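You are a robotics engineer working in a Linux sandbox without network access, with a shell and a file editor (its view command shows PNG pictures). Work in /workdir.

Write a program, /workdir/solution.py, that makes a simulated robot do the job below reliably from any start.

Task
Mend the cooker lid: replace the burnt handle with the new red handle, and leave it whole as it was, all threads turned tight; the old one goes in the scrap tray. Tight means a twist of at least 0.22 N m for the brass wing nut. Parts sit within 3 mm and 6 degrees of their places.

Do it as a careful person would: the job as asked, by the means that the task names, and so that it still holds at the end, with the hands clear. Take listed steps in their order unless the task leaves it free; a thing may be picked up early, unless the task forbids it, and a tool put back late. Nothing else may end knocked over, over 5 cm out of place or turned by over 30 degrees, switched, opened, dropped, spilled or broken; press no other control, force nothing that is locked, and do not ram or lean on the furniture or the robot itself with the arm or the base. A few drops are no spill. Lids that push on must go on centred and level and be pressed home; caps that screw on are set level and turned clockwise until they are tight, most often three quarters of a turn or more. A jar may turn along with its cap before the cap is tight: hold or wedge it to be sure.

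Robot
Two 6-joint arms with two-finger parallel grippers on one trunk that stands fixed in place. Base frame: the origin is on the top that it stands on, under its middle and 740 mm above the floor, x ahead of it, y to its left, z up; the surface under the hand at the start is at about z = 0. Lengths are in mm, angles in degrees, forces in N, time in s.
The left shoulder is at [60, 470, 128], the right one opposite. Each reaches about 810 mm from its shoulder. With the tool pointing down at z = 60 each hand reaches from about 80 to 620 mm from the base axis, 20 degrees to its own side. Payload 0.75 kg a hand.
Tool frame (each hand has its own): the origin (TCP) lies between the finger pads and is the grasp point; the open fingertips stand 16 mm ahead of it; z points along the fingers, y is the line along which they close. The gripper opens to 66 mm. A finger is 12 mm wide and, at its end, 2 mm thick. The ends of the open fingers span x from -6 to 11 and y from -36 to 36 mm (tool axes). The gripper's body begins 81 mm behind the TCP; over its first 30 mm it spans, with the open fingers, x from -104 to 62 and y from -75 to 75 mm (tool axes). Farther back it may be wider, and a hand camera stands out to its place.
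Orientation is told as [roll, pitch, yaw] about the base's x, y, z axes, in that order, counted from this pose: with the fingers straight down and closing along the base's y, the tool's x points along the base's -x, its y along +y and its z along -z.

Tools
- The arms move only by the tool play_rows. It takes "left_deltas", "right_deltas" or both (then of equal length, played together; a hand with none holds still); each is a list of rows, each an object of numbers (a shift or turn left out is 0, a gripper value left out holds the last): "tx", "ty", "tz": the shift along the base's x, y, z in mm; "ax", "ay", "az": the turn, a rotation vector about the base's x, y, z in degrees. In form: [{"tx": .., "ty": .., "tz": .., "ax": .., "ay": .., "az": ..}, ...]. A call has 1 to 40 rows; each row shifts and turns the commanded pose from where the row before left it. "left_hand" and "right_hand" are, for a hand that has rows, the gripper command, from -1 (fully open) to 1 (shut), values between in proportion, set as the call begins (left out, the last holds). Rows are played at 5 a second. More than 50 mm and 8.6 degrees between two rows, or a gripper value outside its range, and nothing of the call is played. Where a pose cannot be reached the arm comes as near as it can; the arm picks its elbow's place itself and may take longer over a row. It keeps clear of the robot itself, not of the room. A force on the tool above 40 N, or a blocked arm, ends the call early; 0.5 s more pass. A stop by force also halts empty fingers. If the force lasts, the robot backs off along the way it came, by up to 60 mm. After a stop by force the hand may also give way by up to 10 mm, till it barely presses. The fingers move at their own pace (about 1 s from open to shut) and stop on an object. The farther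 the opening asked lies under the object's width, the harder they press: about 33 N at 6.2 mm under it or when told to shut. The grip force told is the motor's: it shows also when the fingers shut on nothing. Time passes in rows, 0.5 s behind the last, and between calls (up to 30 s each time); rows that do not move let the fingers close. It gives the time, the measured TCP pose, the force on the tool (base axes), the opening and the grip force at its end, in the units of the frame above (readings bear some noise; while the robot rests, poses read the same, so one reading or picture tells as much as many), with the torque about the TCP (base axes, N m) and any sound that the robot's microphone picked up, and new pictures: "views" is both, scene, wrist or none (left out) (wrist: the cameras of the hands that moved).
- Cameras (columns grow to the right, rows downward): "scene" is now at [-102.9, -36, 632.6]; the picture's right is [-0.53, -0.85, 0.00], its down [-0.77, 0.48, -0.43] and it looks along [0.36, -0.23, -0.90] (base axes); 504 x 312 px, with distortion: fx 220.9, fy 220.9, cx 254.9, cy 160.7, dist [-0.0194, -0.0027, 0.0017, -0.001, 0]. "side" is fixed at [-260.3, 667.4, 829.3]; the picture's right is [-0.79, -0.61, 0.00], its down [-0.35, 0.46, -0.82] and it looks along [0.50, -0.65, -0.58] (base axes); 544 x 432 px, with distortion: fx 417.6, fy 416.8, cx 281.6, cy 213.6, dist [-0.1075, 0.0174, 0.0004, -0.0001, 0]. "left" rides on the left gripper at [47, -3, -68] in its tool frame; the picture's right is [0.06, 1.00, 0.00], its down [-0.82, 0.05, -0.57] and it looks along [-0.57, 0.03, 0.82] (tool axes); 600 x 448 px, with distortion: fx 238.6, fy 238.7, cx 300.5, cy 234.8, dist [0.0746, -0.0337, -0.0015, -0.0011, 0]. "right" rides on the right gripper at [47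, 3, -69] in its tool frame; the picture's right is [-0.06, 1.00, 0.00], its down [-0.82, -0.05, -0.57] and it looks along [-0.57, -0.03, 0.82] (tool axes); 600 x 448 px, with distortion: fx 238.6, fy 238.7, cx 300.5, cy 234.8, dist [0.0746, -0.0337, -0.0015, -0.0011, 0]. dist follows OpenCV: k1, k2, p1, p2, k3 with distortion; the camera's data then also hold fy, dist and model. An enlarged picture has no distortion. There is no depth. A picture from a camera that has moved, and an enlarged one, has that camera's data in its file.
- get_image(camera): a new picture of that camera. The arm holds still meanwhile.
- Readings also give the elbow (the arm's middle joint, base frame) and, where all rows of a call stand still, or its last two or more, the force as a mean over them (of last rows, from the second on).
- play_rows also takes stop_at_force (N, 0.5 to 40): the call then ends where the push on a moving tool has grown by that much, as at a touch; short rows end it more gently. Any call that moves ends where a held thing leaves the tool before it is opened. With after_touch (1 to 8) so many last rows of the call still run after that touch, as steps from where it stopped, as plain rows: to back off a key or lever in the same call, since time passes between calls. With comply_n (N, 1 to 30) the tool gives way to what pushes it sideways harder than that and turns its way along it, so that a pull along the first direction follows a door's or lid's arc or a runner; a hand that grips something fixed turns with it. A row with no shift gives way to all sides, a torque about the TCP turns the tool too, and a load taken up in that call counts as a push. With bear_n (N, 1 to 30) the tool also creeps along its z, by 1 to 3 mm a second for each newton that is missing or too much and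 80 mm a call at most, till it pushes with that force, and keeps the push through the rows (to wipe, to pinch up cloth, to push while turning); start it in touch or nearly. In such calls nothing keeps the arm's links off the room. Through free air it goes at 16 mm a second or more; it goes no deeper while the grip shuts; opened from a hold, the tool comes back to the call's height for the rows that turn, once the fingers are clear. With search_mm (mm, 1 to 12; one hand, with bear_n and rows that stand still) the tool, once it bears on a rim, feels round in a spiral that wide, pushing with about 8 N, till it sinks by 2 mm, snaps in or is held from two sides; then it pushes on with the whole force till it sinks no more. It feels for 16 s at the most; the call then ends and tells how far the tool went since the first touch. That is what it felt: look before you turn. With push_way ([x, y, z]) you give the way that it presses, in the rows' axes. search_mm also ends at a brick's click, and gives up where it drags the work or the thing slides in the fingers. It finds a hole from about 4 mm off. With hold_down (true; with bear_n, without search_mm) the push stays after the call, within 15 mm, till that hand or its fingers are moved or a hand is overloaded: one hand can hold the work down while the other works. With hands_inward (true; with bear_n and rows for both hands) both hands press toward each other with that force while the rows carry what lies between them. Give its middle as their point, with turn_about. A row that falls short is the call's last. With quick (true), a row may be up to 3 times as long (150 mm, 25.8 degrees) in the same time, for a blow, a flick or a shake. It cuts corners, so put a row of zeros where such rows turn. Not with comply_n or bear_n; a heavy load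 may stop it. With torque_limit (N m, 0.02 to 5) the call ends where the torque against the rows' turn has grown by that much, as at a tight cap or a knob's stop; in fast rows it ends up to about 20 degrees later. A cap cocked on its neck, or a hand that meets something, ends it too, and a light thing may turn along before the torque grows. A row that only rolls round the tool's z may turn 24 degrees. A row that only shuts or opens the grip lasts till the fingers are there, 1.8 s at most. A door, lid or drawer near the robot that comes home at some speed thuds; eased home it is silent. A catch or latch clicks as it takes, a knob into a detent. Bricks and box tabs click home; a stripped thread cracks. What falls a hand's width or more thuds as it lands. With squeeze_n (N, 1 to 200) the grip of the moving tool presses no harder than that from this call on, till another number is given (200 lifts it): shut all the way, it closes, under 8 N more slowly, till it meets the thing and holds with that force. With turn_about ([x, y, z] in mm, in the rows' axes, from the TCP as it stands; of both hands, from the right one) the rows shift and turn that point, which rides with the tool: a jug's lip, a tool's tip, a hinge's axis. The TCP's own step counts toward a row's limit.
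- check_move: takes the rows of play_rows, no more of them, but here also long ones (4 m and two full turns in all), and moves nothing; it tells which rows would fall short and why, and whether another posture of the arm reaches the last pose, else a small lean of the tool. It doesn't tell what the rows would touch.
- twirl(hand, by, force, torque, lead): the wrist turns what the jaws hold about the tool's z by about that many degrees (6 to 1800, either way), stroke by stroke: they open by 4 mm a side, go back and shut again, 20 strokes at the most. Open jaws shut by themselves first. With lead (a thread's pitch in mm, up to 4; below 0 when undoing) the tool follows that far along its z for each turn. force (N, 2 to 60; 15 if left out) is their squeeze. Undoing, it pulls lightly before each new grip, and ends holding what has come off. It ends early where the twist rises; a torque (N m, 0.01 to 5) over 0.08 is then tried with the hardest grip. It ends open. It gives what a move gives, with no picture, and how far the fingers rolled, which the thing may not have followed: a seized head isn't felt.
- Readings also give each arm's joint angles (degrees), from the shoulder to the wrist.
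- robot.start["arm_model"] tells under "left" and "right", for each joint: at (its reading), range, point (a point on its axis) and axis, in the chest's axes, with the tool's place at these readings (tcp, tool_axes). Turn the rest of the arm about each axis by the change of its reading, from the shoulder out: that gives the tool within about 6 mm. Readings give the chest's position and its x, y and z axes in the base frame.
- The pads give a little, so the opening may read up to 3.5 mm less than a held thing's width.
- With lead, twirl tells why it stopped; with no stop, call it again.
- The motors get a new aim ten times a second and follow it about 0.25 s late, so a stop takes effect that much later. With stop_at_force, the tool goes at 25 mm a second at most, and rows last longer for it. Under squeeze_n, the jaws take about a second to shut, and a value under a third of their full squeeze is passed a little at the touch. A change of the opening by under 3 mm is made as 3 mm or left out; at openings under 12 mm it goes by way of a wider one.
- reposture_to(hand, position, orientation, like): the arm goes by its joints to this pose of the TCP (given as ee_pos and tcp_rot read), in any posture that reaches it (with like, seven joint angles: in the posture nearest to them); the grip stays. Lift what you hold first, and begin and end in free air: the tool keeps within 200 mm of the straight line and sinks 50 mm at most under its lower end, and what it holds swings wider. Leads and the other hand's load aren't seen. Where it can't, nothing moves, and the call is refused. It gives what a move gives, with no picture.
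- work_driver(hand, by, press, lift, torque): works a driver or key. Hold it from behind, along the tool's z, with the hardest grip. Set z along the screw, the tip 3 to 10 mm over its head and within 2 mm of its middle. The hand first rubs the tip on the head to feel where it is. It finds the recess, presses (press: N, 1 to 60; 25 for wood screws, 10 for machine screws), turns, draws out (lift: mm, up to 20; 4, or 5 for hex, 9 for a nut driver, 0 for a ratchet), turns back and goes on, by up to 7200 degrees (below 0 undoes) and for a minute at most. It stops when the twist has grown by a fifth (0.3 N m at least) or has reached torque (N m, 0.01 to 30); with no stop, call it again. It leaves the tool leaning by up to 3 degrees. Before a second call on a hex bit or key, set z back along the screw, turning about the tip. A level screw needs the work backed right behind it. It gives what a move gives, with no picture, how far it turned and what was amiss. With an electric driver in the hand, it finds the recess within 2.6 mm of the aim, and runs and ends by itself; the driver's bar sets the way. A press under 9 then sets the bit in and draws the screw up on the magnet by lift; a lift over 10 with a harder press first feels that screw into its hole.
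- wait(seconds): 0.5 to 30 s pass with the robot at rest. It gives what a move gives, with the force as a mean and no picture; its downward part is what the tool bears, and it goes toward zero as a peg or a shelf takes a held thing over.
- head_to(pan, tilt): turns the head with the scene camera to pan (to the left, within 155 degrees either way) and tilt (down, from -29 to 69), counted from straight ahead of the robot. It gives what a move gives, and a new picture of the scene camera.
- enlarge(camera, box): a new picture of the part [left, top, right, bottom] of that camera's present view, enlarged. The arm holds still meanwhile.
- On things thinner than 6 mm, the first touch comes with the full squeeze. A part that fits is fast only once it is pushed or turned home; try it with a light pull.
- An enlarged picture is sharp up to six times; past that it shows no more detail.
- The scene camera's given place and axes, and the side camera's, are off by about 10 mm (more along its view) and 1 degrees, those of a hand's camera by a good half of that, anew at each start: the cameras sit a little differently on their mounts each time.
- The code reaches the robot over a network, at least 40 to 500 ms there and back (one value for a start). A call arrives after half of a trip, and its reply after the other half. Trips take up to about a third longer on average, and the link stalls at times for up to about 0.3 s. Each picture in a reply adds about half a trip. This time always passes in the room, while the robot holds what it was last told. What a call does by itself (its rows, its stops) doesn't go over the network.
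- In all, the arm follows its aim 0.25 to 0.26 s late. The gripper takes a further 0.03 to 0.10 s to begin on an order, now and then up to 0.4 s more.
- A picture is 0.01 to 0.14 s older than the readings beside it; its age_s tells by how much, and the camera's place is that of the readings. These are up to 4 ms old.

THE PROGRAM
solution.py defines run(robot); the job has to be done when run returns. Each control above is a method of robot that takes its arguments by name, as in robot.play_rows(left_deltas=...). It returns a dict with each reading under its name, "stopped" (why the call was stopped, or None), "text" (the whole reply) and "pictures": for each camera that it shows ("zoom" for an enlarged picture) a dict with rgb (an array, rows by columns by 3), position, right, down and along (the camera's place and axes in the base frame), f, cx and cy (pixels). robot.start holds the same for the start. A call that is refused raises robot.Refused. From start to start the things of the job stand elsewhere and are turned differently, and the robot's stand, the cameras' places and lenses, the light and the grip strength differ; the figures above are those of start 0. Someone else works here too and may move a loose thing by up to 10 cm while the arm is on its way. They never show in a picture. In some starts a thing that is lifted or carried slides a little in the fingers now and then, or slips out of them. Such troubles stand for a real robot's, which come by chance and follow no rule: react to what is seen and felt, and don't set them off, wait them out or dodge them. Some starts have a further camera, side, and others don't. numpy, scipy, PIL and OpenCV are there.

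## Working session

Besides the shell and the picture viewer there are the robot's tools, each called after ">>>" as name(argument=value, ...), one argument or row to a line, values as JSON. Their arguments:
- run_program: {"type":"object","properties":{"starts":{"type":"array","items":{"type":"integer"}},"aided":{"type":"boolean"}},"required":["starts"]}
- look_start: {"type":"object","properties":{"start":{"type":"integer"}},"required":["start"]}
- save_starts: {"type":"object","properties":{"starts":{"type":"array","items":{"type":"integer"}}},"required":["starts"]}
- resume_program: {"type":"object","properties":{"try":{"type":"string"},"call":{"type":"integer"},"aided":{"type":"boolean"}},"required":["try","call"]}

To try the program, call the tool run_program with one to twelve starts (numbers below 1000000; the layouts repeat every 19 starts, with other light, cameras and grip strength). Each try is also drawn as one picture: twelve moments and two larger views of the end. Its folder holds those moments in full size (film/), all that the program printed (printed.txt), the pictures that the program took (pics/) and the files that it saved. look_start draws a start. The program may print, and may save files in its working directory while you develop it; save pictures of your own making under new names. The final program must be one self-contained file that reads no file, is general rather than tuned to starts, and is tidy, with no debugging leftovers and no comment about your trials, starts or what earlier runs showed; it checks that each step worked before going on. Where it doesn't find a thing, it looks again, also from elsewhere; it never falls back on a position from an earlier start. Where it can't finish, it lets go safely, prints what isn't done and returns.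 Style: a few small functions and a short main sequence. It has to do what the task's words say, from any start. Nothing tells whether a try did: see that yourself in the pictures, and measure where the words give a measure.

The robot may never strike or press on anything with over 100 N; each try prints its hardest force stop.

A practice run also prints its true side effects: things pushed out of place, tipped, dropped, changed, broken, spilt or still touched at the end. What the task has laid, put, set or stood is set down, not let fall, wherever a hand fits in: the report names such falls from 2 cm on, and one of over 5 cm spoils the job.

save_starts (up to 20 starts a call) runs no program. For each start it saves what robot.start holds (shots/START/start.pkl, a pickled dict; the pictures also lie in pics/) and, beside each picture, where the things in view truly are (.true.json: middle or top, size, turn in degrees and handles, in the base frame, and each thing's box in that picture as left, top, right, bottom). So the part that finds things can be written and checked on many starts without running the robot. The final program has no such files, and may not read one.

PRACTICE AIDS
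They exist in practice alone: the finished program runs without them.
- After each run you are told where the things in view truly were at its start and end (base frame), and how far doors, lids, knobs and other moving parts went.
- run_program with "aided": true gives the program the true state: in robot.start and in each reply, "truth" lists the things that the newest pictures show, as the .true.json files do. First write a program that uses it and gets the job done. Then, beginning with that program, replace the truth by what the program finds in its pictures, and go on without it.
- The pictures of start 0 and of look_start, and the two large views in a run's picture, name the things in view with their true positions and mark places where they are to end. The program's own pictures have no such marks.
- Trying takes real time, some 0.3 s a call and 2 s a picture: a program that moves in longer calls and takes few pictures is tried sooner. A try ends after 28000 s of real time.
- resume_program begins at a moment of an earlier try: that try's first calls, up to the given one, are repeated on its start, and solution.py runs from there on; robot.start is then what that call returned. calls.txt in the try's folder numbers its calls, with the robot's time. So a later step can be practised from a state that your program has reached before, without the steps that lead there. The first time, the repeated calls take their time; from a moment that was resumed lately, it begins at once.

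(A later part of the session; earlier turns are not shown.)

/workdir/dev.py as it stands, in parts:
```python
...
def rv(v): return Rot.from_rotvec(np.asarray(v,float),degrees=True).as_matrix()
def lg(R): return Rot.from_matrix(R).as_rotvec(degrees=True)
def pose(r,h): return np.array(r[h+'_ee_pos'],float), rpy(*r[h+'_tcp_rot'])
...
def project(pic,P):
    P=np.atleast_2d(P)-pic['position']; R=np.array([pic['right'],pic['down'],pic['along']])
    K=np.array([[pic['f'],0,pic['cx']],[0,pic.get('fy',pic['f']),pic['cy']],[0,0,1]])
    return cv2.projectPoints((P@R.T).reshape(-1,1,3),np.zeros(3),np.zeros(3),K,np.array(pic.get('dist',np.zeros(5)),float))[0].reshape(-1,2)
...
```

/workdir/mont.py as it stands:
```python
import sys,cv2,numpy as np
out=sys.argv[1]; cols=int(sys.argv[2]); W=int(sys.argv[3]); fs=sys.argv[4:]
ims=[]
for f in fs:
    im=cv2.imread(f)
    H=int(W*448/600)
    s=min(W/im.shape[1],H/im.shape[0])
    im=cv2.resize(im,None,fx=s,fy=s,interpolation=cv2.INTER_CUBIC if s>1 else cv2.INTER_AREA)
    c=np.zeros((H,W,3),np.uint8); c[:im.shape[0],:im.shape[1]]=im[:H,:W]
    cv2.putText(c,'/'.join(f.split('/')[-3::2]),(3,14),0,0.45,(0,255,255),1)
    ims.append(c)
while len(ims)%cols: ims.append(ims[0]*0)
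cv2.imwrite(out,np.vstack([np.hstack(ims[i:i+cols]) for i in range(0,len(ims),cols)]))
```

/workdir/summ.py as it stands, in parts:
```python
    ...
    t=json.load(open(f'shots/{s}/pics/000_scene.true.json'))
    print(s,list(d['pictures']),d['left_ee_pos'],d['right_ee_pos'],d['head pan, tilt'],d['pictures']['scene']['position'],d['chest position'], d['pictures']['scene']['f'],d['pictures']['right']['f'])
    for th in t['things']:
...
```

>>> run_program(
  starts=[0],
  aided=true,
)

```text
start 0: the program ran to its end; ended at 64 s after 72 calls; force stops 0; side effects: none; picture: runs/003_start0/film.png
truly, at the start (base frame, mm): red handle middle [64.0, -147.0, 8.0], turned -57.0 degrees; brass wing nut middle [250.0, -75.0, 76.0], turned -90.0 degrees; brass wing nut middle [250.0, -135.0, 76.0], turned -90.0 degrees; burnt handle middle [250.0, -152.0, 58.0], turned -90.0 degrees; scrap top [331.0, -407.0, 4.0], turned -81.0 degrees; scrap tray middle [331.0, -407.0, 15.0], turned -81.0 degrees
truly, at the end (base frame, mm): red handle middle [64.0, -147.0, 8.0], turned -57.0 degrees; brass wing nut middle [250.0, -75.0, 76.0], turned -90.0 degrees; brass wing nut middle [250.0, -135.0, 76.0], turned -90.0 degrees; burnt handle middle [250.0, -152.0, 58.0], turned -90.0 degrees; scrap top [331.0, -407.0, 4.0], turned -81.0 degrees; leaflet middle [564.0, 43.0, 133.0], turned -84.0 degrees; scrap tray middle [331.0, -407.0, 15.0], turned -81.0 degrees
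g-1.0 #2 t=4 [247.6, -252.4, 263.3] [0.0, -0.6, -0.2] F [-0.4, 0.0, 1.5] T [-0.13, 0.06, 0.03] w 66.0 0.0 None
g-0.5 #4 t=6 [247.2, -251.9, 262.5] [-0.1, -0.5, -0.2] F [-0.2, -1.2, 0.5] T [-0.01, 0.03, 0.03] w 50.1 0.1 None
g0.0 #6 t=9 [247.3, -251.6, 262.0] [-0.1, -0.5, -0.1] F [1.1, -0.5, 2.0] T [-0.1, 0.06, 0.02] w 33.0 0.1 None
g0.5 #8 t=12 [247.3, -251.5, 261.4] [0.0, -0.5, -0.1] F [-0.1, 0.4, 0.4] T [-0.07, 0.08, 0.02] w 16.0 0.1 None
g1.0 #10 t=14 [247.3, -251.4, 260.9] [-0.1, -0.5, -0.1] F [0.1, 0.1, 0.0] T [-0.03, -0.01, -0.03] w 0.0 25.9 None
 #13 t=19 [248.9, -64.7, 258.4] [-0.3, -0.4, -0.1] F [-0.8, -5.7, -3.4] T [0.09, 0.01, -0.02] w 65.9 0.1 None
 #17 t=21 [297.9, -60.6, 298.1] [-0.4, -0.4, -0.1] F [-3.6, -6.5, -4.5] T [0.08, -0.05, 0.0] w 65.9 0.1 None
 #21 t=24 [326.1, -61.3, 220.0] [-0.5, 14.4, -0.2] F [-0.3, 0.7, 1.2] T [-0.07, 0.02, -0.03] w 65.9 0.0 None
 #25 t=26 [248.7, -106.5, 149.6] [-1.6, 0.5, -0.2] F [2.5, 4.4, 1.2] T [-0.1, 0.1, 0.0] w 65.9 0.1 None
 #29 t=30 [248.2, -106.4, 150.1] [-0.7, 1.4, 44.8] F [0.1, 1.1, -0.1] T [-0.07, 0.02, -0.01] w 65.9 0.0 None
 #33 t=33 [249.3, -62.2, 216.9] [0.6, 0.2, 89.7] F [-1.5, -4.3, -2.3] T [0.1, -0.11, -0.03] w 65.9 0.1 None
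 #37 t=35 [248.2, -133.8, 150.4] [1.3, 1.3, 90.0] F [2.7, 4.9, 1.1] T [-0.07, 0.11, -0.03] w 65.9 0.0 None
 #41 t=38 [247.9, -12.1, 196.9] [-9.2, 0.1, 89.9] F [-1.8, -6.5, -1.9] T [0.13, -0.05, 0.05] w 65.9 0.1 None
 #45 t=41 [249.4, -102.8, 187.6] [1.9, 0.2, 135.0] F [2.8, 4.4, 1.1] T [0.02, -0.01, -0.02] w 65.9 0.0 None
 #49 t=44 [219.5, -77.3, 198.2] [0.9, -1.0, 179.5] F [-1.1, -3.5, -2.1] T [0.04, -0.07, -0.03] w 65.9 0.1 None
 #53 t=48 [248.2, -133.0, 191.0] [1.2, 1.1, 90.3] F [1.4, 2.6, 0.3] T [0.05, -0.02, 0.03] w 65.9 0.1 None
 #57 t=53 [249.3, -134.1, 190.4] [-1.5, 0.4, 0.1] F [1.6, 1.7, 1.2] T [0.03, 0.02, 0.02] w 65.9 0.0 None
 #61 t=56 [247.7, -103.0, 197.7] [-0.5, -0.8, -45.0] F [-1.7, -4.4, -2.1] T [0.11, -0.03, 0.02] w 65.9 0.0 None
 #65 t=59 [247.4, -102.2, 198.2] [0.0, -1.3, -89.9] F [-0.7, -1.6, 0.1] T [-0.06, 0.06, 0.02] w 65.9 0.1 None
 #69 t=63 [248.7, -99.9, 196.4] [-0.6, -0.2, -0.3] F [1.0, 0.6, 1.5] T [-0.04, 0.06, -0.01] w 65.9 0.0 None
```

```bash
cd /workdir; P=runs/003_start0/pics; python3 mont.py pics/m.png 3 600 $P/002_right.png $P/003_zoom.png $P/005_zoom.png $P/007_zoom.png $P/009_zoom.png $P/011_zoom.png;  python3 mont.py pics/m2.png 4 450 $(for i in 013 017 021 025 029 033 037 041 045 049 053 057 061 065 069; do echo $P/${i}_right.png; done)
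```

```text
[ WARN:0@0.026] global loadsave.cpp:275 findDecoder imread_('runs/003_start0/pics/005_zoom.png'): can't open/read file: check file path/integrity
Traceback (most recent call last):
  File "/workdir/mont.py", line 7, in <module>
    s=min(W/im.shape[1],H/im.shape[0])
            ^^^^^^^^
AttributeError: 'NoneType' object has no attribute 'shape'
[ WARN:0@0.007] global loadsave.cpp:275 findDecoder imread_('runs/003_start0/pics/013_right.png'): can't open/read file: check file path/integrity
Traceback (most recent call last):
  File "/workdir/mont.py", line 7, in <module>
    s=min(W/im.shape[1],H/im.shape[0])
            ^^^^^^^^
AttributeError: 'NoneType' object has no attribute 'shape'
```

View /workdir/pics/m.png

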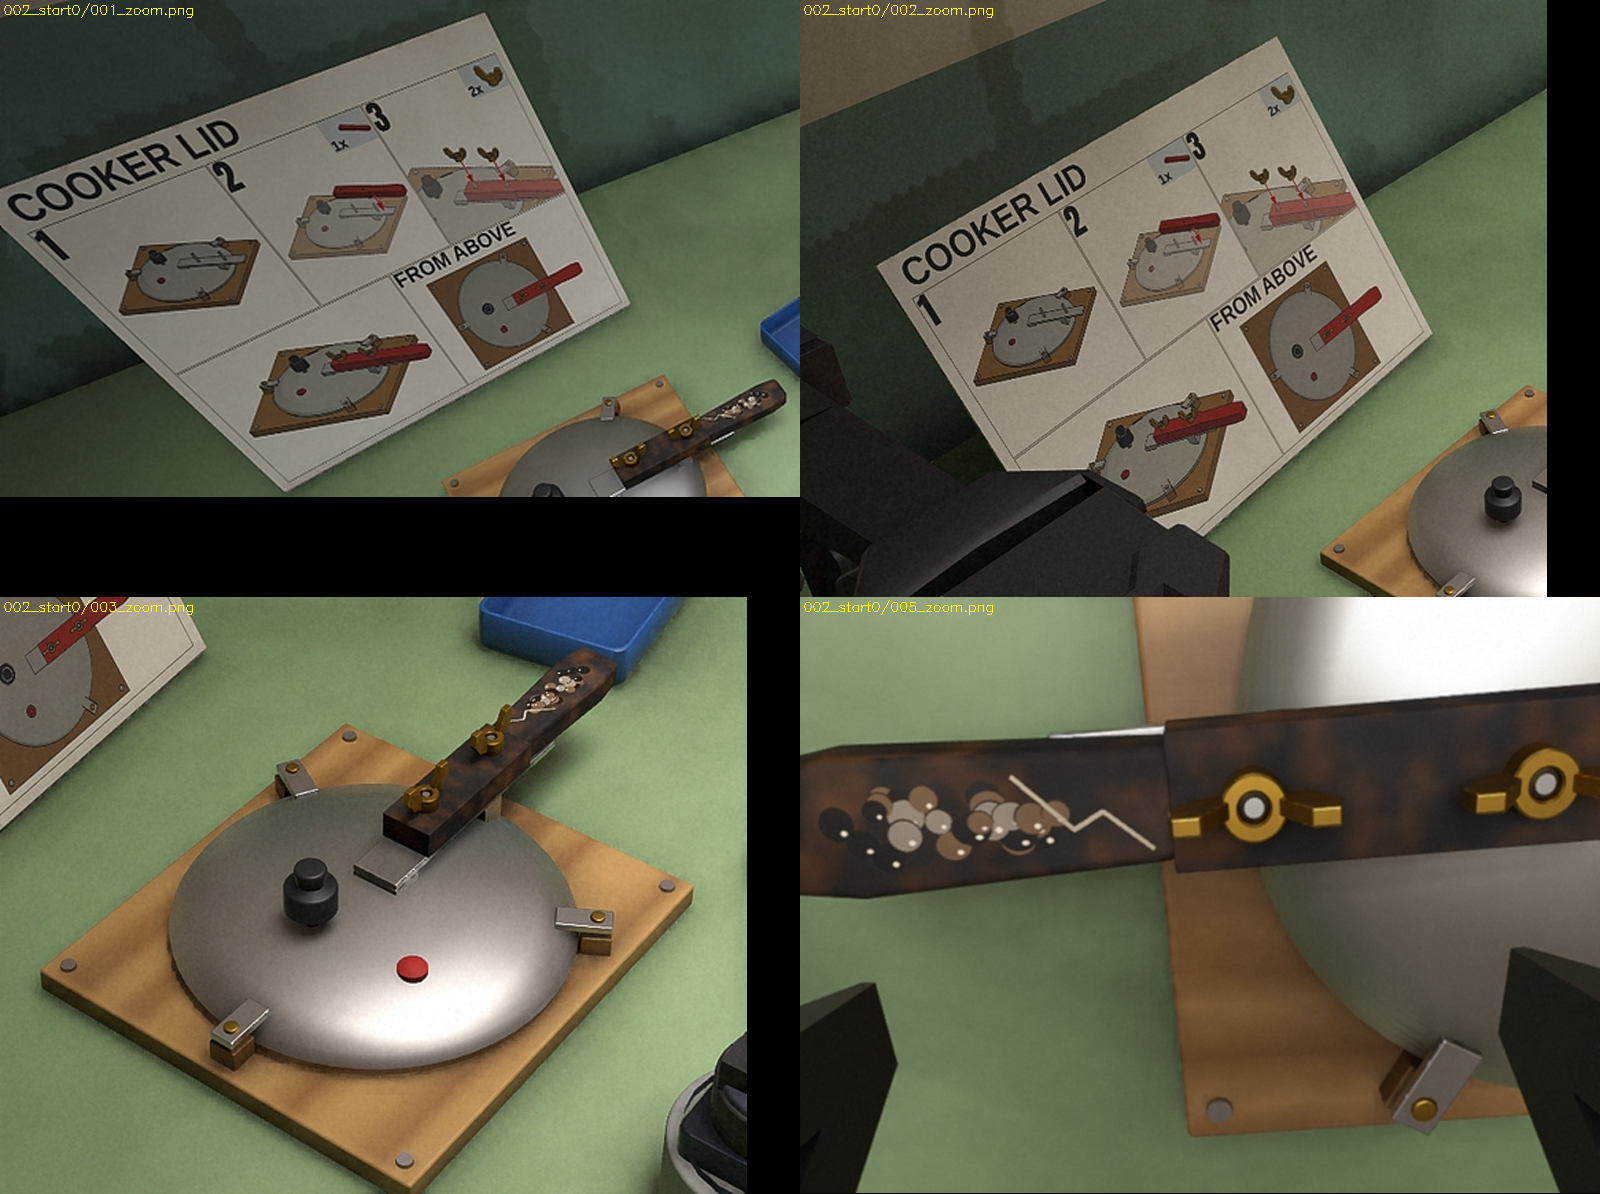

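View /workdir/pics/m2.png

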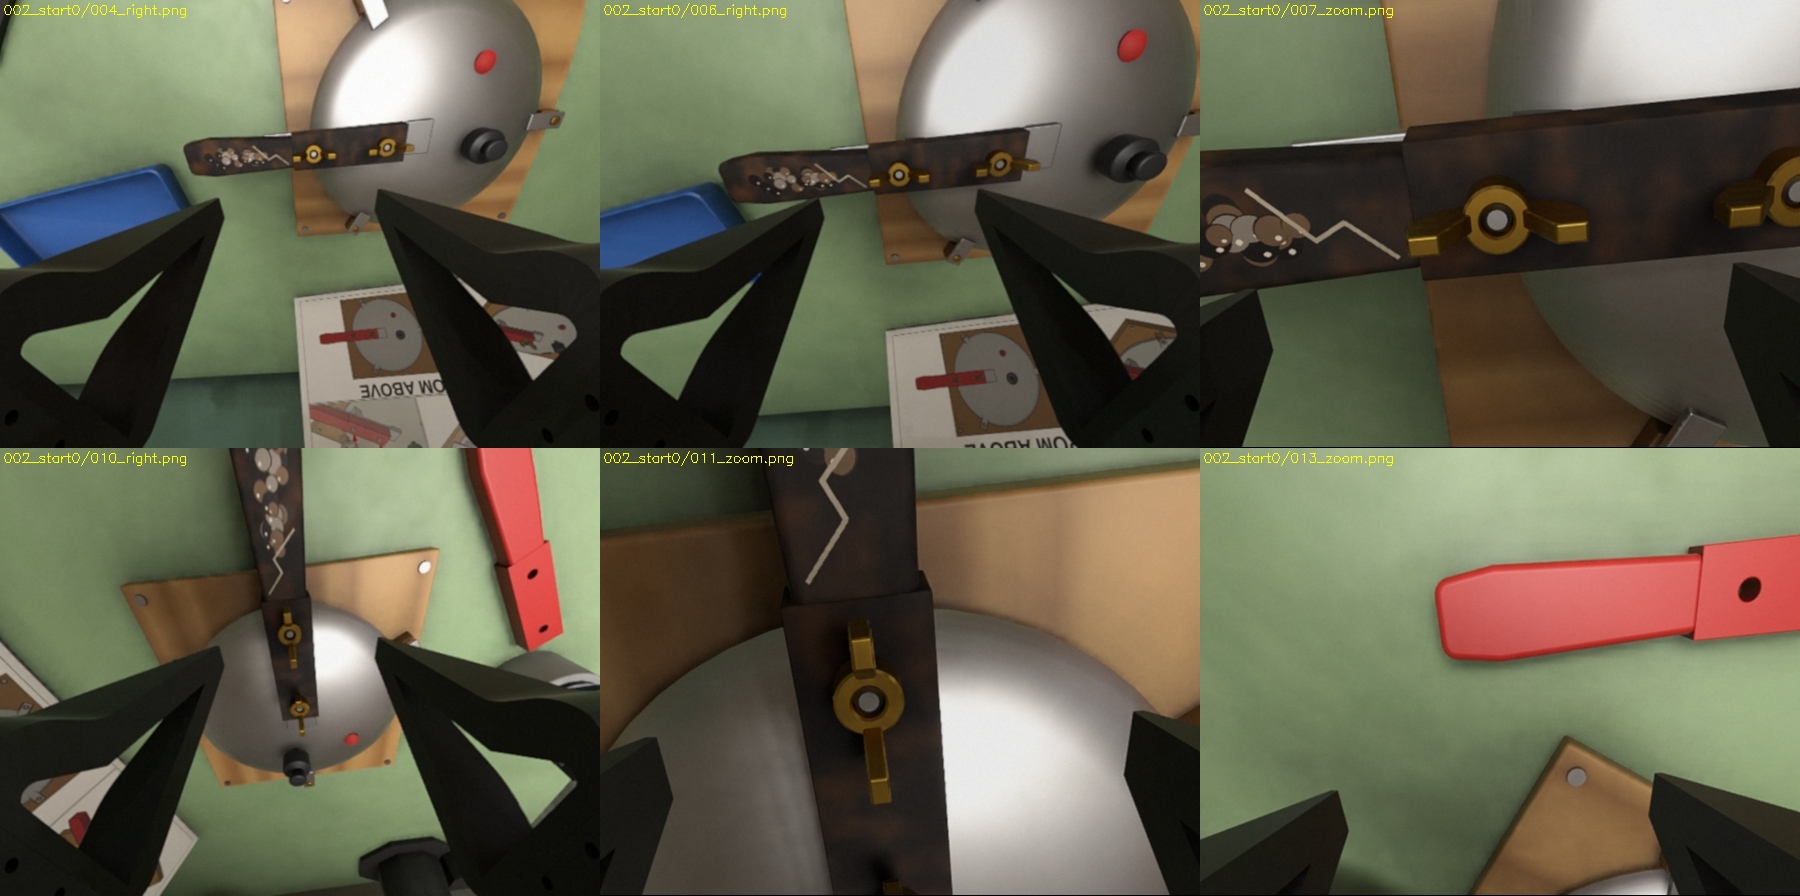

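```bash
cd /workdir; rm pics/m.png pics/m2.png; ls runs/003_start0/pics | wc -l; cat > lm.py <<'E'
import sys,cv2,numpy as np,pickle,glob
def load(run):
    return pickle.load(open(glob.glob(f'/workdir/runs/{int(run):03d}_*/log.pkl')[0],'rb'))
def montage(ims,cols,W,out='/workdir/pics/m.png',labels=None,H=None):
    o=[]
    H=H or int(W*448/600)
    for i,im in enumerate(ims):
        s=min(W/im.shape[1],H/im.shape[0])
        im=cv2.resize(im,None,fx=s,fy=s,interpolation=cv2.INTER_CUBIC if s>1 else cv2.INTER_AREA)
        if im.ndim==2: im=np.dstack([im]*3)
        c=np.zeros((H,W,3),np.uint8); c[:im.shape[0],:im.shape[1]]=im[:H,:W]
        if labels: cv2.putText(c,str(labels[i]),(3,14),0,0.45,(255,255,0),1)
        o.append(c)
    while len(o)%cols: o.append(o[0]*0)
    cv2.imwrite(out,np.vstack([np.hstack(o[i:i+cols]) for i in range(0,len(o),cols)])[:,:,::-1])
if __name__=='__main__':
    L=load(sys.argv[1]); cols=int(sys.argv[2]); W=int(sys.argv[3]); sel=sys.argv[4:]
    ims=[];lab=[]
    for e in L:
        for c,p in e['r'].get('pictures',{}).items():
            if not sel and e['n']>0 or str(e['n']) in sel or f"{e['n']}{c}" in sel or f"{e['tag']}:{c}" in sel or e['tag'] in sel:
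                ims.append(p['rgb']); lab.append(f"{e['n']} {c} {e['tag']}")
    montage(ims,cols,W,labels=lab); print(len(ims))
E
python3 lm.py 3 3 500 2 finger:zoom; cp pics/m.png pics/m2.png; python3 lm.py 3 4 400 lid:right
```

```text
148
6
15
```

View /workdir/pics/m2.png

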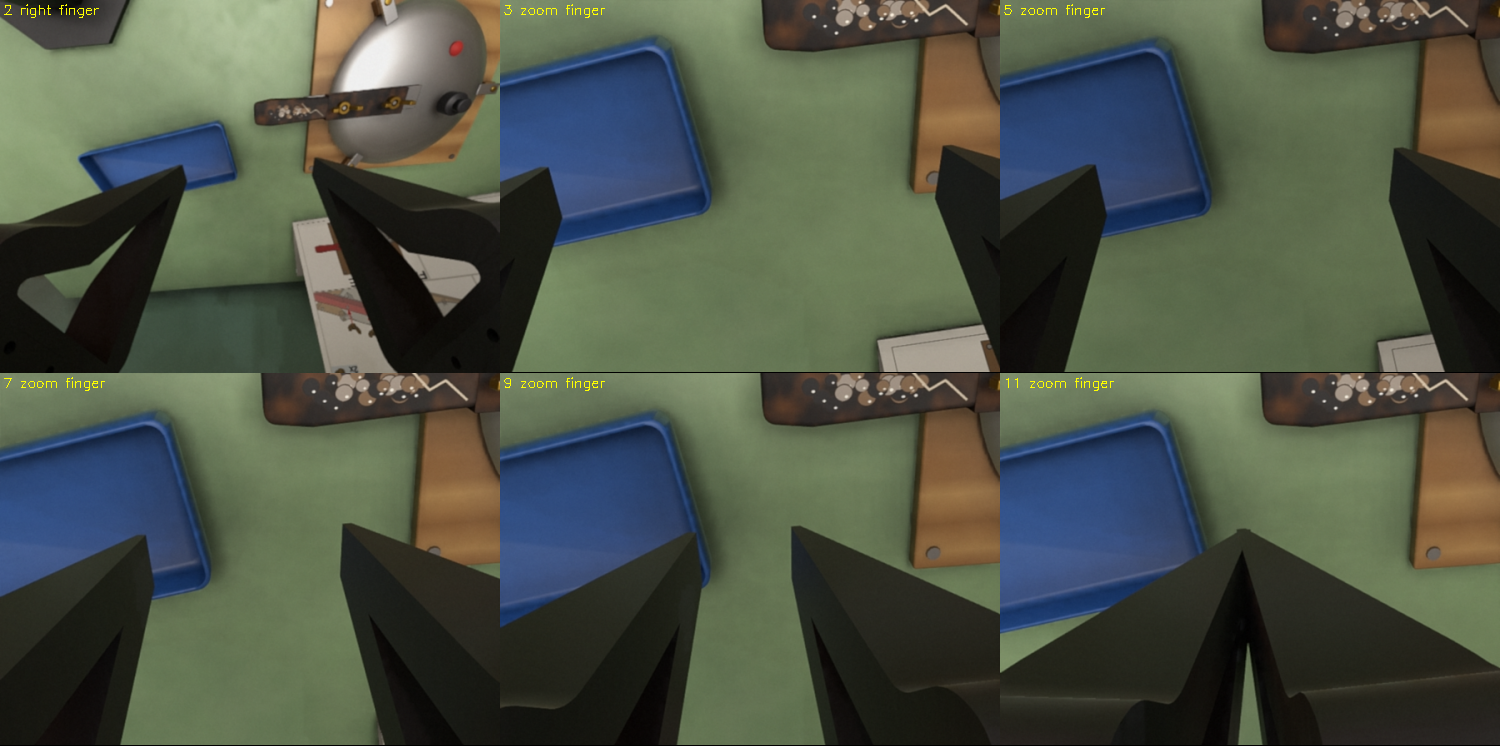

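View /workdir/pics/m.png

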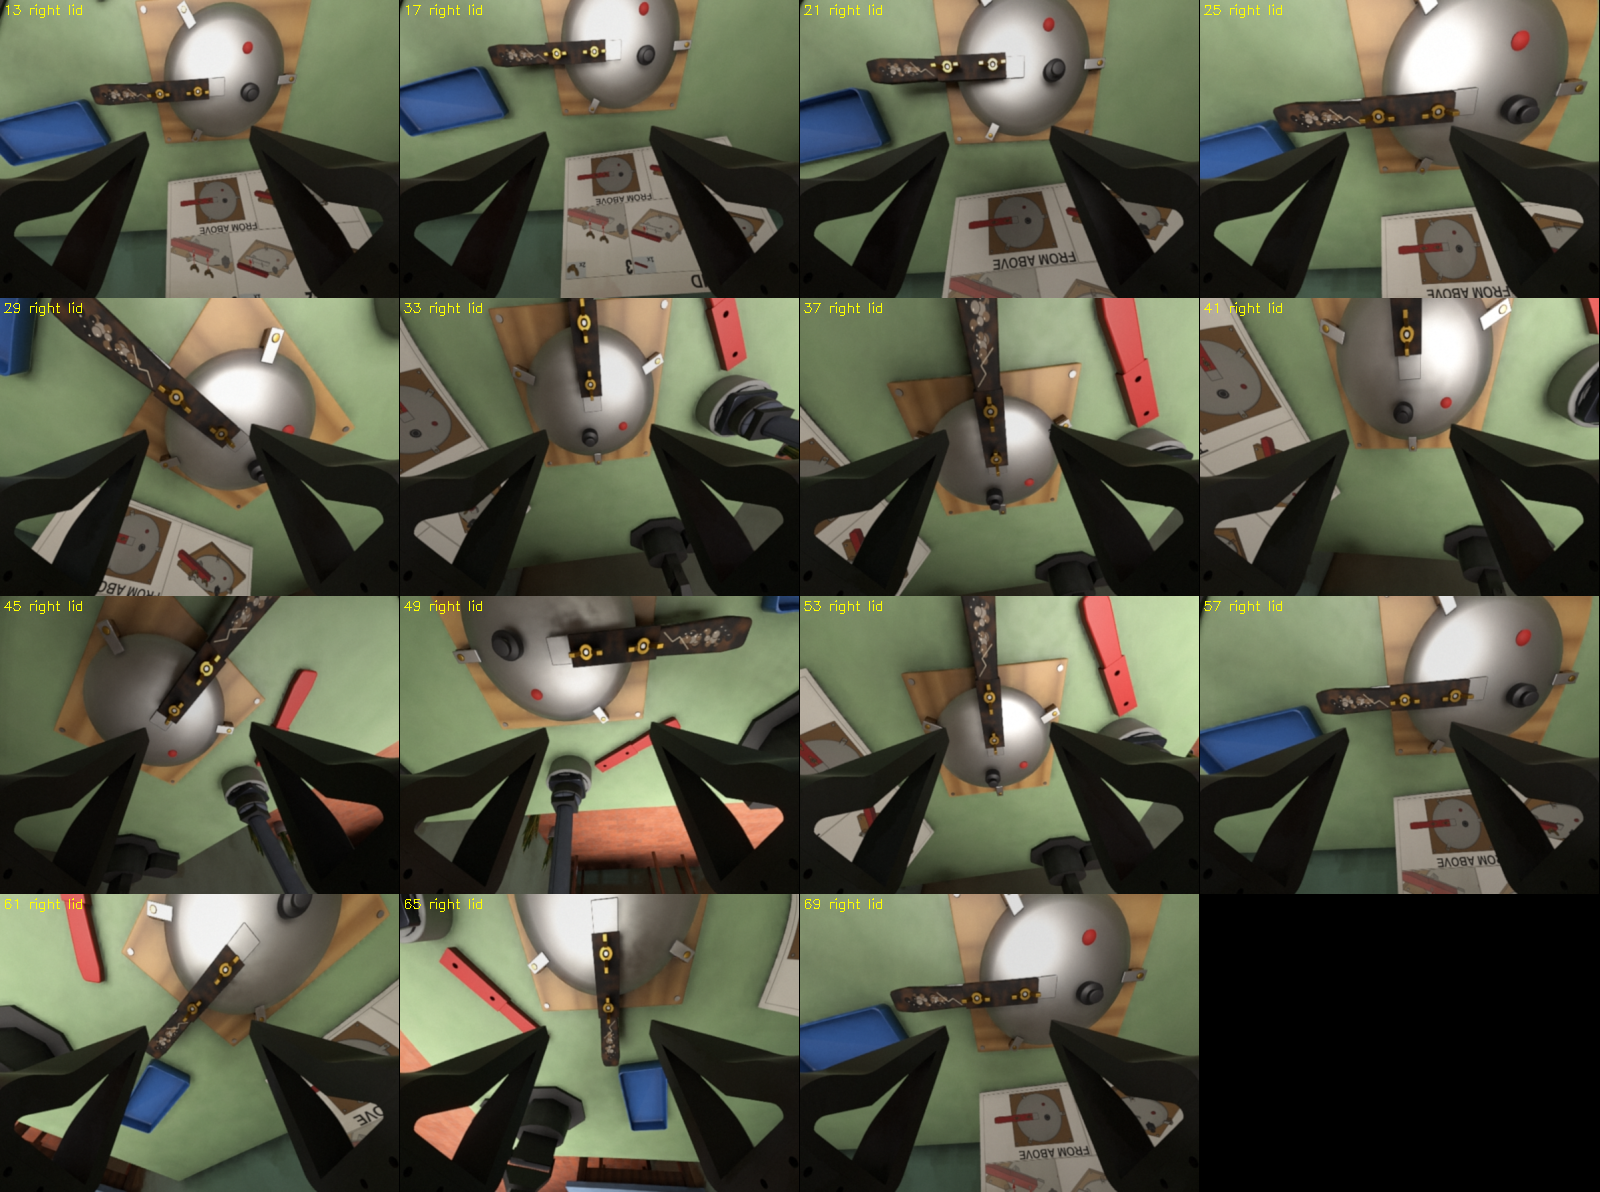

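```bash
cd /workdir; cat > ba0.py <<'E'
from dev import *; from lm import *; import json
from scipy.optimize import least_squares
L=load(3)
pic=json.load(open('runs/002_start0/pics/003_zoom.json')); pic={k:np.array(v) if isinstance(v,list) else v for k,v in pic.items()}
sh=cv2.imread('runs/002_start0/pics/003_zoom.png').shape; s=597/sh[0]
side={'s1':(349,736),'s2':(668,886),'s3':(404,1161),'s4':(68,965),'c1':(292,768),'c2':(598,916),'c3':(231,1027),'red':(412,967),'valve':(310,867),'A':(427,794),'B':(491,736)}
obs={'side':(pic,{k:(v[0]/s,(v[1]-597)/s) for k,v in side.items()})}
def add(n,ox,oy,d):
    obs[n]=([e for e in L if e['n']==n][0]['r']['pictures']['right'],{k:((v[0]-ox)*1.5,(v[1]-oy)*1.5) for k,v in d.items()})
add(13,0,0,dict(B=(160,94),A=(198,91),red=(248,47),valve=(252,92),c3=(289,78),c1=(197,135),c2=(182,9),s1=(171,137)))
add(49,400,596,dict(B=(644,646),A=(586,652),red=(537,694),valve=(503,643),c3=(461,656),c2=(604,717),s2=(638,715),s3=(507,727)))
add(53,800,596,dict(B=(990,698),A=(994,740),red=(1023,765),valve=(992,780),c2=(1055,713),c1=(929,721),s2=(1061,667),s1=(912,682)))
add(61,0,894,dict(B=(193,1009),A=(226,970),c2=(153,909),s2=(130,952),s4=(381,914),c1=(262,1018)))
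names=list(side)
X0=np.array([[350,-150,14],[150,-150,14],[150,50,14],[350,50,14],[340,-100,30],[160,-100,30],[250,55,30],[210,-10,40],[250,-5,70],[250,-75,74],[250,-135,74]],float)
def cam(p,x):
    q=dict(p); R=rv(x[3:]); q['position']=p['position']+x[:3]
    for k in('right','down','along'): q[k]=R@p[k]
    return q
def f(x):
    X=x[:33].reshape(-1,3); r=[]
    for i,(p,o) in enumerate(obs.values()):
        c=x[33+6*i:39+6*i]; q=cam(p,c)
        for k,uv in o.items(): r+=list(project(q,X[names.index(k)])[0]-uv)
        r+=list(c[:3]/30)+list(c[3:]/10)
    r+=list(10*(X[9]-[250,-75,74]))+list(10*(X[10]-[250,-135,74]))+list(10*(X[1:4,2]-X[0,2]))
    return r
o=least_squares(f,np.r_[X0.ravel(),np.zeros(30)],loss='soft_l1')
for n,X in zip(names,o.x[:33].reshape(-1,3)): print(n,X-[250,-50,0])
print(o.x[33:].reshape(-1,6), np.std(o.fun))
E
python3 ba0.py
```

```text
s1 [109.82 -97.32  12.86]
s2 [-105.08  -99.69   12.86]
s3 [-105.84  135.6    12.86]
s4 [109.78 137.35  12.85]
c1 [102.86 -38.65  29.36]
c2 [-98.17 -39.17  32.34]
c3 [  2.38 133.38  32.07]
red [-48.27  54.33  40.43]
valve [12.6  57.07 74.9 ]
A [  0. -25.  74.]
B [ -0. -85.  74.]
[[-12.53 -20.28   4.45   0.93  -0.11   0.4 ]
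 [-14.66  -8.72  15.62   0.99  -0.19  -0.77]
 [  3.39  -5.86  10.38  -0.52   1.75  -0.72]
 [ -4.15 -17.71  11.17   2.53   1.61  -0.88]
 [ -4.06   1.53  10.89  -0.52   1.26  -1.11]] 0.8507084804311514
```

```bash
cd /workdir; cat > vis.py <<'E'
from dev import *
from scipy.ndimage import map_coordinates, gaussian_filter1d
def axes(p): return np.array([p['right'],p['down'],p['along']]).T
def moved(p,x):
    q=dict(p); R=rv(x[3:]); q['position']=p['position']+x[:3]
    for k in('right','down','along'): q[k]=R@p[k]
    return q
def rectify(p,c,half,res,ex=(1,0,0),ey=(0,1,0)):
    g=np.arange(-half,half+1e-6,res); X,Y=np.meshgrid(g,-g)
    P=np.array(c)+X.reshape(-1,1)*np.array(ex)+Y.reshape(-1,1)*np.array(ey)
    uv=project(p,P).astype(np.float32).reshape(len(g),len(g),2)
    return cv2.remap(p['rgb'],uv[...,0],uv[...,1],cv2.INTER_CUBIC)
def circle(c,r,n=24,wall=0):
    a=np.arange(n)*2*np.pi/n; N=np.c_[np.cos(a),np.sin(a),0*a]
    return np.array(c)+r*N,N,np.full(n,float(wall))
def outline(poly,z,wall,gap=5,trim=0):
    P=[];N=[]
    for a,b in zip(poly,np.roll(poly,-1,0)):
        a=np.array(a,float);b=np.array(b,float); l=np.linalg.norm(b-a); t=(b-a)/l
        n=gap if gap>10 else max(1,int(l/gap))
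        for s in np.linspace(trim,l-trim,2*n+1)[1::2]:
            P.append([*(a+t*s),z]); N.append([t[1],-t[0],0])
    return np.array(P),np.array(N),np.full(len(P),float(wall))
def sil(m,eye):
    P,N,w=m; P=P.copy(); P[:,2]-=w*(((eye-P)*N).sum(1)>0); return P,N
def match(p,P,N,wts,reach,lin=False):
    T=np.cross([0,0,1.],N); uv=project(p,P); t=project(p,P+0.1*T)-uv; t/=np.linalg.norm(t,axis=1)[:,None]
    n=np.c_[t[:,1],-t[:,0]]; n*=np.sign(((project(p,P+0.1*N)-uv)*n).sum(1))[:,None]
    s=np.arange(-reach-4,reach+4.01,0.5)
    q=uv[:,None,None]+n[:,None,None]*s[None,:,None,None]+t[:,None,None]*np.array([-1,0,1.])[None,None,:,None]
    H,W=p['rgb'].shape[:2]
    inside=((q[...,0]>0)&(q[...,0]<W-1)&(q[...,1]>0)&(q[...,1]<H-1)).all((1,2))
    c=np.stack([map_coordinates(p['rgb'][...,k].astype(float),[q[...,1],q[...,0]],order=1) for k in range(3)],-1).mean(2)
    f=(c/100 if lin else np.log(c+8))@np.array(wts)
    g=-gaussian_filter1d(f,2,axis=1,order=1)[:,7:-7]; s=s[7:-7]
    i=g[:,1:-1].argmax(1)+1; k=np.arange(len(i)); a,b,cc=g[k,i-1],g[k,i],g[k,i+1]
    off=s[i]+0.25*(a-cc)/np.minimum(a-2*b+cc,-1e-9)
    ok=inside&(b>=a)&(b>=cc)
    return uv+n*np.clip(off,-reach,reach)[:,None],n,b*ok*8,c.max(2).min(1)
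E
cat > ba1.py <<'E'
from vis import *; from lm import *
from scipy.optimize import least_squares
L=load(3); views=[]
for i,e in enumerate(L):
    if e['tag']=='lid' and e['name']=='play_rows':
        views.append((e,[e['r']['pictures']['right']]+[L[i+k]['r']['pictures']['zoom'] for k in(1,2,3)]))
names='cy a b h rx ry rz rr rw sa sb sz sr az ar c1x c1y cz cr'.split()
g0=np.array([-31,120,130,12,-50,4,41,6,2,108,118,13,4,74,2,100,-88,32,3.])
def model(g):
    cy,a,b,h,rx,ry,rz,rr,rw,sa,sb,sz,sr,az,ar,c1x,c1y,cz,cr=g
    M=[(outline(np.array([[-a,-b],[a,-b],[a,b],[-a,b]])+[250,cy],h,h,gap=30,trim=6),(1,-1,0),0,.15),
       (circle([250+rx,ry,rz],rr,wall=rw),(1,-1,0),0,.3),
       (circle([250,-75,az],ar),(0,0,1),1,.2),(circle([250,-135,az],ar),(0,0,1),1,.2)]
    for sx in(-1,1):
        for sy in(-1,1): M.append((circle([250+sx*sa,cy+sy*sb,sz],sr,wall=sz-h),(-1,0,1),0,.2))
    return M
x=np.zeros((len(views),6)); x[:]=[-6,-8,11,0.5,1,-0.8]
def pcam(p,xx): return moved(p,xx)
def gather(vi,xx,g,reach,which):
    obs=[]
    for p in which:
        q=moved(p,xx)
        for mi,(m,w,lin,th) in enumerate(model(g)):
            P,N=sil(m,q['position']); 
            if ((P-q['position'])@q['along']).min()<20: 
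                pass
            uv,n,s,dark=match(q,P,N,w,reach if mi<2 else min(reach,3),lin); k=(s>th)&((P-q['position'])@q['along']>30)&((dark>35)|(mi in(2,3)))
            if mi>=2 and (reach>6 or k.sum()<14): continue
            if k.any(): obs.append((p,mi,k,uv[k],n[k]))
    return obs
def res(obs,xx,M):
    r=[]
    for p,mi,k,uv,n in obs:
        q=moved(p,xx); P,_=sil(M[mi][0],q['position']); r.append(((project(q,P[k])-uv)*n).sum(1)*(1 if 'dist' not in p else 0.7))
    return np.concatenate(r)
g=g0.copy()
for vi,(e,ps) in enumerate(views):
    for reach in(30,20,10,5):
        obs=gather(vi,x[vi],g,reach,ps[:1]); M=model(g)
        x[vi]=least_squares(lambda z:np.r_[res(obs,z,M),z[:3]/10,z[3:]],x[vi],loss='cauchy',f_scale=reach/5).x
from scipy.sparse import lil_matrix
for reach in(6,4,3):
    O=[gather(vi,x[vi],g,reach,ps) for vi,(e,ps) in enumerate(views)]
    def f(z):
        M=model(z[:len(g)]); X=z[len(g):].reshape(-1,6)
        return np.concatenate([res(O[i],X[i],M) for i in range(len(views))]+[(z[:len(g)]-g0)/3])
    ns=[len(res(O[i],x[i],model(g))) for i in range(len(views))]
    S=lil_matrix((sum(ns)+len(g),len(g)+x.size)); S[:,:len(g)]=1; c=0
    for i,n in enumerate(ns): S[c:c+n,len(g)+6*i:len(g)+6*i+6]=1; c+=n
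    z=np.r_[g,x.ravel()]
    from scipy.optimize._numdiff import approx_derivative,group_columns
    grp=group_columns(S)
    for it in range(4):
        r=f(z); J=approx_derivative(f,z,method='2-point',abs_step=1e-4,sparsity=(S.tocsc(),grp)).toarray(); w=1/(1+(r/0.5)**2)
        z-=np.linalg.solve(J.T@(J*w[:,None]),J.T@(w*r))
    g=z[:len(g)]; x=z[len(g):].reshape(-1,6)
    print(dict(zip(names,np.round(g,2).tolist())),np.median(abs(f(z))))
print(x)
pickle.dump((g,x),open('ba1.pkl','wb'))
ims=[]
for vi in (2,3,9):
    ims.append(rectify(moved(views[vi][1][0],x[vi]),[250,-31,g[3]],140,0.5))
montage(ims,3,500,H=500)
E
time python3 ba1.py
```

```text
{'cy': -30.23, 'a': 117.58, 'b': 129.53, 'h': 9.29, 'rx': -50.21, 'ry': 4.94, 'rz': 36.97, 'rr': 7.49, 'rw': 1.4, 'sa': 107.37, 'sb': 118.95, 'sz': 11.91, 'sr': 3.59, 'az': 69.97, 'ar': 2.11, 'c1x': 100.0, 'c1y': -88.0, 'cz': 32.0, 'cr': 3.0} 0.15193105486195796
{'cy': -30.14, 'a': 117.31, 'b': 129.34, 'h': 10.75, 'rx': -50.14, 'ry': 4.97, 'rz': 38.05, 'rr': 7.56, 'rw': 1.4, 'sa': 107.22, 'sb': 118.99, 'sz': 12.71, 'sr': 3.77, 'az': 70.79, 'ar': 2.13, 'c1x': 100.0, 'c1y': -88.0, 'cz': 32.0, 'cr': 3.0} 0.18290308892548188
{'cy': -30.14, 'a': 117.26, 'b': 129.3, 'h': 11.06, 'rx': -50.13, 'ry': 4.97, 'rz': 38.3, 'rr': 7.57, 'rw': 1.4, 'sa': 107.17, 'sb': 118.98, 'sz': 12.96, 'sr': 3.8, 'az': 71.0, 'ar': 2.13, 'c1x': 100.0, 'c1y': -88.0, 'cz': 32.0, 'cr': 3.0} 0.18489805764991898
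[[  1.48  -7.09  12.5    0.54   3.35  -0.17]
 [  2.48  -9.14  11.73   0.57   3.19   0.59]
 [  4.34  -8.41  13.94   1.11   3.22   0.34]
 [  0.72  -3.64  12.72   0.74   3.43  -1.34]
 [  0.47  -7.99  11.06   0.87   3.54  -1.31]
 [  4.61 -12.38   9.63   0.61   3.67  -0.55]
 [  2.55 -10.57   8.98   0.82   3.64  -1.33]
 [  3.78 -12.31   9.3    0.22   3.7   -0.85]
 [  7.84 -11.28   6.57   0.68   3.77  -0.92]
 [ 10.38  -8.65   6.93   0.18   3.6   -0.75]
 [  3.01 -11.31   8.82   0.86   3.67  -1.06]
 [  0.27  -4.67  12.06   0.94   3.47  -1.06]
 [  3.31  -2.    11.65   0.55   3.37  -0.91]
 [  7.21  -1.52   9.2    0.41   3.42  -0.87]
 [  0.77  -4.96  12.54   0.73   3.43  -0.9 ]]
real	0m7.927s
user	0m9.212s
sys	0m0.307s
```

```bash
cd /workdir; cat > kin.py <<'E'
from dev import *
def fk(am,q,jac=False):
    R=np.eye(3); t=np.zeros(3); A=[];O=[]
    for i in (0,1,3,4,5,6):
        a=np.array(am['axis'][i]); a/=np.linalg.norm(a); p=np.array(am['point'][i])+[0,0,128]
        A.append(R@a); O.append(R@p+t)
        Q=rv(a*(q[len(A)-1]-am['at'][i])); t=t+R@(p-Q@p); R=R@Q
    P=R@(np.array(am['tcp'])+[0,0,128])+t; M=R@Rot.from_matrix(np.array(am['tool_axes']).T).as_matrix()
    if jac: return P,M,np.array([np.r_[np.cross(a,P-o)*np.pi/180,a] for a,o in zip(A,O)]).T,np.array(A),np.array(O)
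    return P,M
def ik(am,p,R,q):
    q=np.array(q,float)
    for _ in range(12):
        P,M,J,_,_=fk(am,q,True); q+=np.linalg.solve(J,np.r_[p-P,lg(R@M.T)])
    return q
def joints(r,h): return np.array(r[h+'_joint angles'])[[0,1,3,4,5,6]]
E
cat > k1.py <<'E'
from vis import *; from lm import *; from kin import *
from scipy.optimize import least_squares
L=load(3); am=L[0]['r']['arm_model']['right']; g,x=pickle.load(open('ba1.pkl','rb'))
V=[e for e in L if e['tag']=='lid' and e['name']=='play_rows']
D=[]
for e,xx in zip(V,x):
    r=e['r']; p,R=pose(r,'right'); pic=r['pictures']['right']; q=ik(am,p,R,joints(r,'right')); qc=ik(am,*e['cmd']['right'],q)
    he=(R.T@(pic['position']-p),R.T@axes(pic))
    print(e['n'],q,'dq',q-joints(r,'right'),'q-cmd',q-qc,he[0])
    t=moved(pic,xx); D.append((q,qc,he,t['position'],axes(t)))
HE=(np.mean([d[2][0] for d in D],0),Rot.from_matrix([d[2][1] for d in D]).mean().as_matrix())
print(HE[0],np.round(HE[1],4).tolist())
def f(z,show=False):
    o=[]
    for q,qc,he,cp,cR in D:
        P,M,J,A,O=fk(am,q,True); tq=np.array([np.cross(P-O[i],[0,0,-1])@A[i] for i in range(6)])/500
        P,M=fk(am,q+z[:6]+z[12:18]*tq)
        pp=P+M@(HE[0]+z[6:9]); RR=M@rv(z[9:12])@HE[1]
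        o.append(np.r_[pp-cp-[0,0,z[18]],3*lg(RR@cR.T)])
    o=np.array(o)
    if show: print(o)
    return np.r_[o.ravel(),z[6:9]/30,z[9:12]/3,z[12:18]/3,z[:6]/30,z[18]/3]
o=least_squares(f,np.zeros(19)); f(o.x,True); print(o.x)
E
python3 k1.py
```

```text
13 [ 65.22  19.22  57.98  -0.46 102.93  65.18] dq [ 0.02  0.02 -0.02 -0.06  0.03 -0.02] q-cmd [ 0.09 -1.21  2.18 -0.5  -0.86  0.08] [ 47.44   2.46 -67.35]
17 [ 60.06  33.8   25.37  -0.59 121.    59.82] dq [ 0.06  0.   -0.13 -0.09  0.1  -0.08] q-cmd [ 0.41 -1.67  3.54 -0.64 -1.72  0.19] [ 47.04   2.55 -67.35]
21 [ 52.41  37.4   36.46  12.28 114.92  56.83] dq [ 0.01  0.   -0.14 -0.02  0.12  0.03] q-cmd [ 0.53 -1.44  2.5  -0.85 -1.1   0.13] [ 46.74   2.31 -67.42]
25 [62.69 12.13 89.31 -0.25 80.24 62.89] dq [-0.01  0.03  0.01  0.05 -0.06 -0.01] q-cmd [ 0.2   1.09  0.51 -0.29  0.05  0.45] [ 47.51   2.35 -67.68]
29 [62.74 12.03 89.36 -0.23 80.21 17.93] dq [-0.06  0.03 -0.04 -0.03  0.01 -0.07] q-cmd [ 0.25  0.98  0.57 -0.24  0.    0.48] [ 47.5    2.97 -67.6 ]
33 [ 64.89  18.59  66.96   0.44  94.93 -24.81] dq [-0.01  0.09 -0.14 -0.06  0.13  0.09] q-cmd [-0.24 -0.24  0.96  0.46 -0.28  0.1 ] [ 47.75   3.16 -67.3 ]
37 [ 60.51   7.69  95.27   0.48  78.86 -29.62] dq [ 0.01 -0.01 -0.03 -0.02 -0.04 -0.02] q-cmd [ 0.07  1.55 -0.16  0.5   0.38 -0.02] [ 47.34   2.83 -67.3 ]
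41 [ 71.2   25.99  59.69  -8.76  91.47 -19.18] dq [ 0.   -0.01 -0.01  0.04  0.07  0.02] q-cmd [-0.14 -0.41  1.17  0.73 -0.4   0.09] [ 47.54   3.18 -67.39]
45 [ 62.54  11.98  82.19   0.34  87.71 -72.52] dq [-0.06 -0.02  0.09  0.04 -0.09 -0.02] q-cmd [ 0.03  1.77 -0.06  0.38  0.16  0.01] [ 47.05   3.37 -67.56]
49 [  67.62   13.55   77.94    0.55   89.71 -111.93] dq [-0.08  0.05 -0.06  0.05  0.11 -0.03] q-cmd [-0.33  0.39 -0.21  0.59  1.02  0.15] [ 46.55   3.14 -67.38]
53 [ 60.56   6.44  89.05   0.47  86.1  -29.81] dq [ 0.06  0.04 -0.05 -0.03  0.1  -0.01] q-cmd [ 0.12  1.34 -0.    0.5   0.21 -0.21] [ 47.49   2.85 -67.26]
57 [60.79  6.33 89.32 -0.35 85.88 60.67] dq [-0.01  0.03  0.02  0.05 -0.02 -0.03] q-cmd [ 0.36  1.24  0.24 -0.39  0.02  0.28] [ 47.06   2.62 -67.46]
61 [ 63.2   10.86  81.81  -0.56  88.05 108.18] dq [-0.   -0.04  0.01  0.04 -0.05 -0.02] q-cmd [ 0.39 -0.22  0.75 -0.6   0.2   0.41] [ 47.08   2.31 -67.49]
65 [ 63.28  11.27  81.15  -0.57  88.71 153.16] dq [-0.02  0.07 -0.05  0.03  0.01 -0.04] q-cmd [ 0.47  0.19  0.08 -0.59  0.88  0.38] [ 46.37   2.38 -67.57]
69 [63.19 11.33 81.4  -0.41 87.74 63.47] dq [-0.01  0.03  0.   -0.01  0.04  0.07] q-cmd [ 0.38  0.24  0.36 -0.45 -0.15  0.7 ] [ 47.38   2.35 -67.39]
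[ 47.19   2.72 -67.43] [[-0.0609, -0.8167, -0.5738], [0.9981, -0.05, -0.0348], [-0.0003, -0.5748, 0.8183]]
[[ 0.3   0.56  0.09  0.02 -0.09  0.42]
 [-0.48 -0.03 -0.09 -0.32 -0.57  1.25]
 [ 0.53 -1.12  0.61  0.64 -0.55  0.08]
 [ 0.19 -0.23 -0.61 -0.08 -0.11 -0.25]
 [ 0.05 -0.13  0.15 -0.33 -0.02 -0.37]
 [ 0.42  0.65  0.08 -0.26 -0.24  0.06]
 [-0.88 -0.3  -0.03 -0.11 -0.18 -0.51]
 [ 1.54  0.26 -0.21 -0.41  0.19  0.25]
 [-0.63 -0.05  0.24 -0.29 -0.28 -0.27]
 [ 0.57  0.25 -0.66 -0.17  0.24 -0.23]
 [-1.09  0.4   0.27 -0.17 -0.09  0.07]
 [-1.02  0.35  0.23 -0.29 -0.12 -0.16]
 [-0.03  0.01 -0.02  0.28 -0.07 -0.13]
 [-0.03 -0.13  0.09  0.17 -0.15 -0.11]
 [-0.14  0.33  0.05  0.14 -0.1  -0.2 ]]
[-2.07 -0.29  1.5   3.36  1.59 -1.23  4.61  1.23 -8.18 -0.15 -0.11 -0.02 -0.   -0.07 -2.62  0.91  0.38 -0.    1.92]
```

```bash
cd /workdir; cat > f1.py <<'E'
from vis import *; from lm import *
from scipy.optimize import least_squares
L=load(3)
HR=np.array([[-0.0609, -0.8167, -0.5738], [0.9981, -0.05, -0.0348], [-0.0003, -0.5748, 0.8183]]); HR=rv([-.15,-.11,-.02])@Rot.from_matrix(HR).as_matrix()
def tcam(p,pos,R): 
    q=dict(p); q['position']=np.array(pos,float); q['right'],q['down'],q['along']=R.T; return q
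Z={e['n']:e['r']['pictures']['zoom'] for e in L if e['tag']=='finger' and e['name']=='enlarge'}
W={3:66,5:50.1,7:33,9:16,11:0}
obs=[(3,-1,0,(49,168)),(3,-1,1,(62,216)),(3,1,0,(443,146)),(3,1,1,(435,198)),(9,-1,0,(195,160)),(9,1,0,(292,154)),(9,1,1,(291,205)),(7,-1,0,(146,162)),(7,-1,1,(153,211)),(7,1,0,(342,151)),(7,1,1,(340,202)),(5,-1,0,(96,165)),(5,-1,1,(106,214)),(5,1,0,(394,148)),(5,1,1,(389,200))]
def f(z):
    r=[]
    for n,s,k,uv in obs:
        P=[z[2+k+ (2 if s>0 else 0)],s*(W[n]/2+z[6]),16]
        r+=list(project(tcam(Z[n],[51.8,z[0],z[1]],HR),P)[0]-np.array(uv)*1.2)
    return r
o=least_squares(f,[3,-70,5,-5,5,-5,0]); print(o.x,np.std(o.fun))
montage([np.clip(255*(Z[n]['rgb']/255.)**.5,0,255).astype(np.uint8)[150:330,a:a+240] for n,a in((3,0),(3,360),(7,60),(7,330),(9,160),(11,170))],3,500,H=375)
E
python3 f1.py
```

```text
[  3.64 -75.84   8.1   -1.39   8.13  -1.71   0.01] 0.6426595268033315
```

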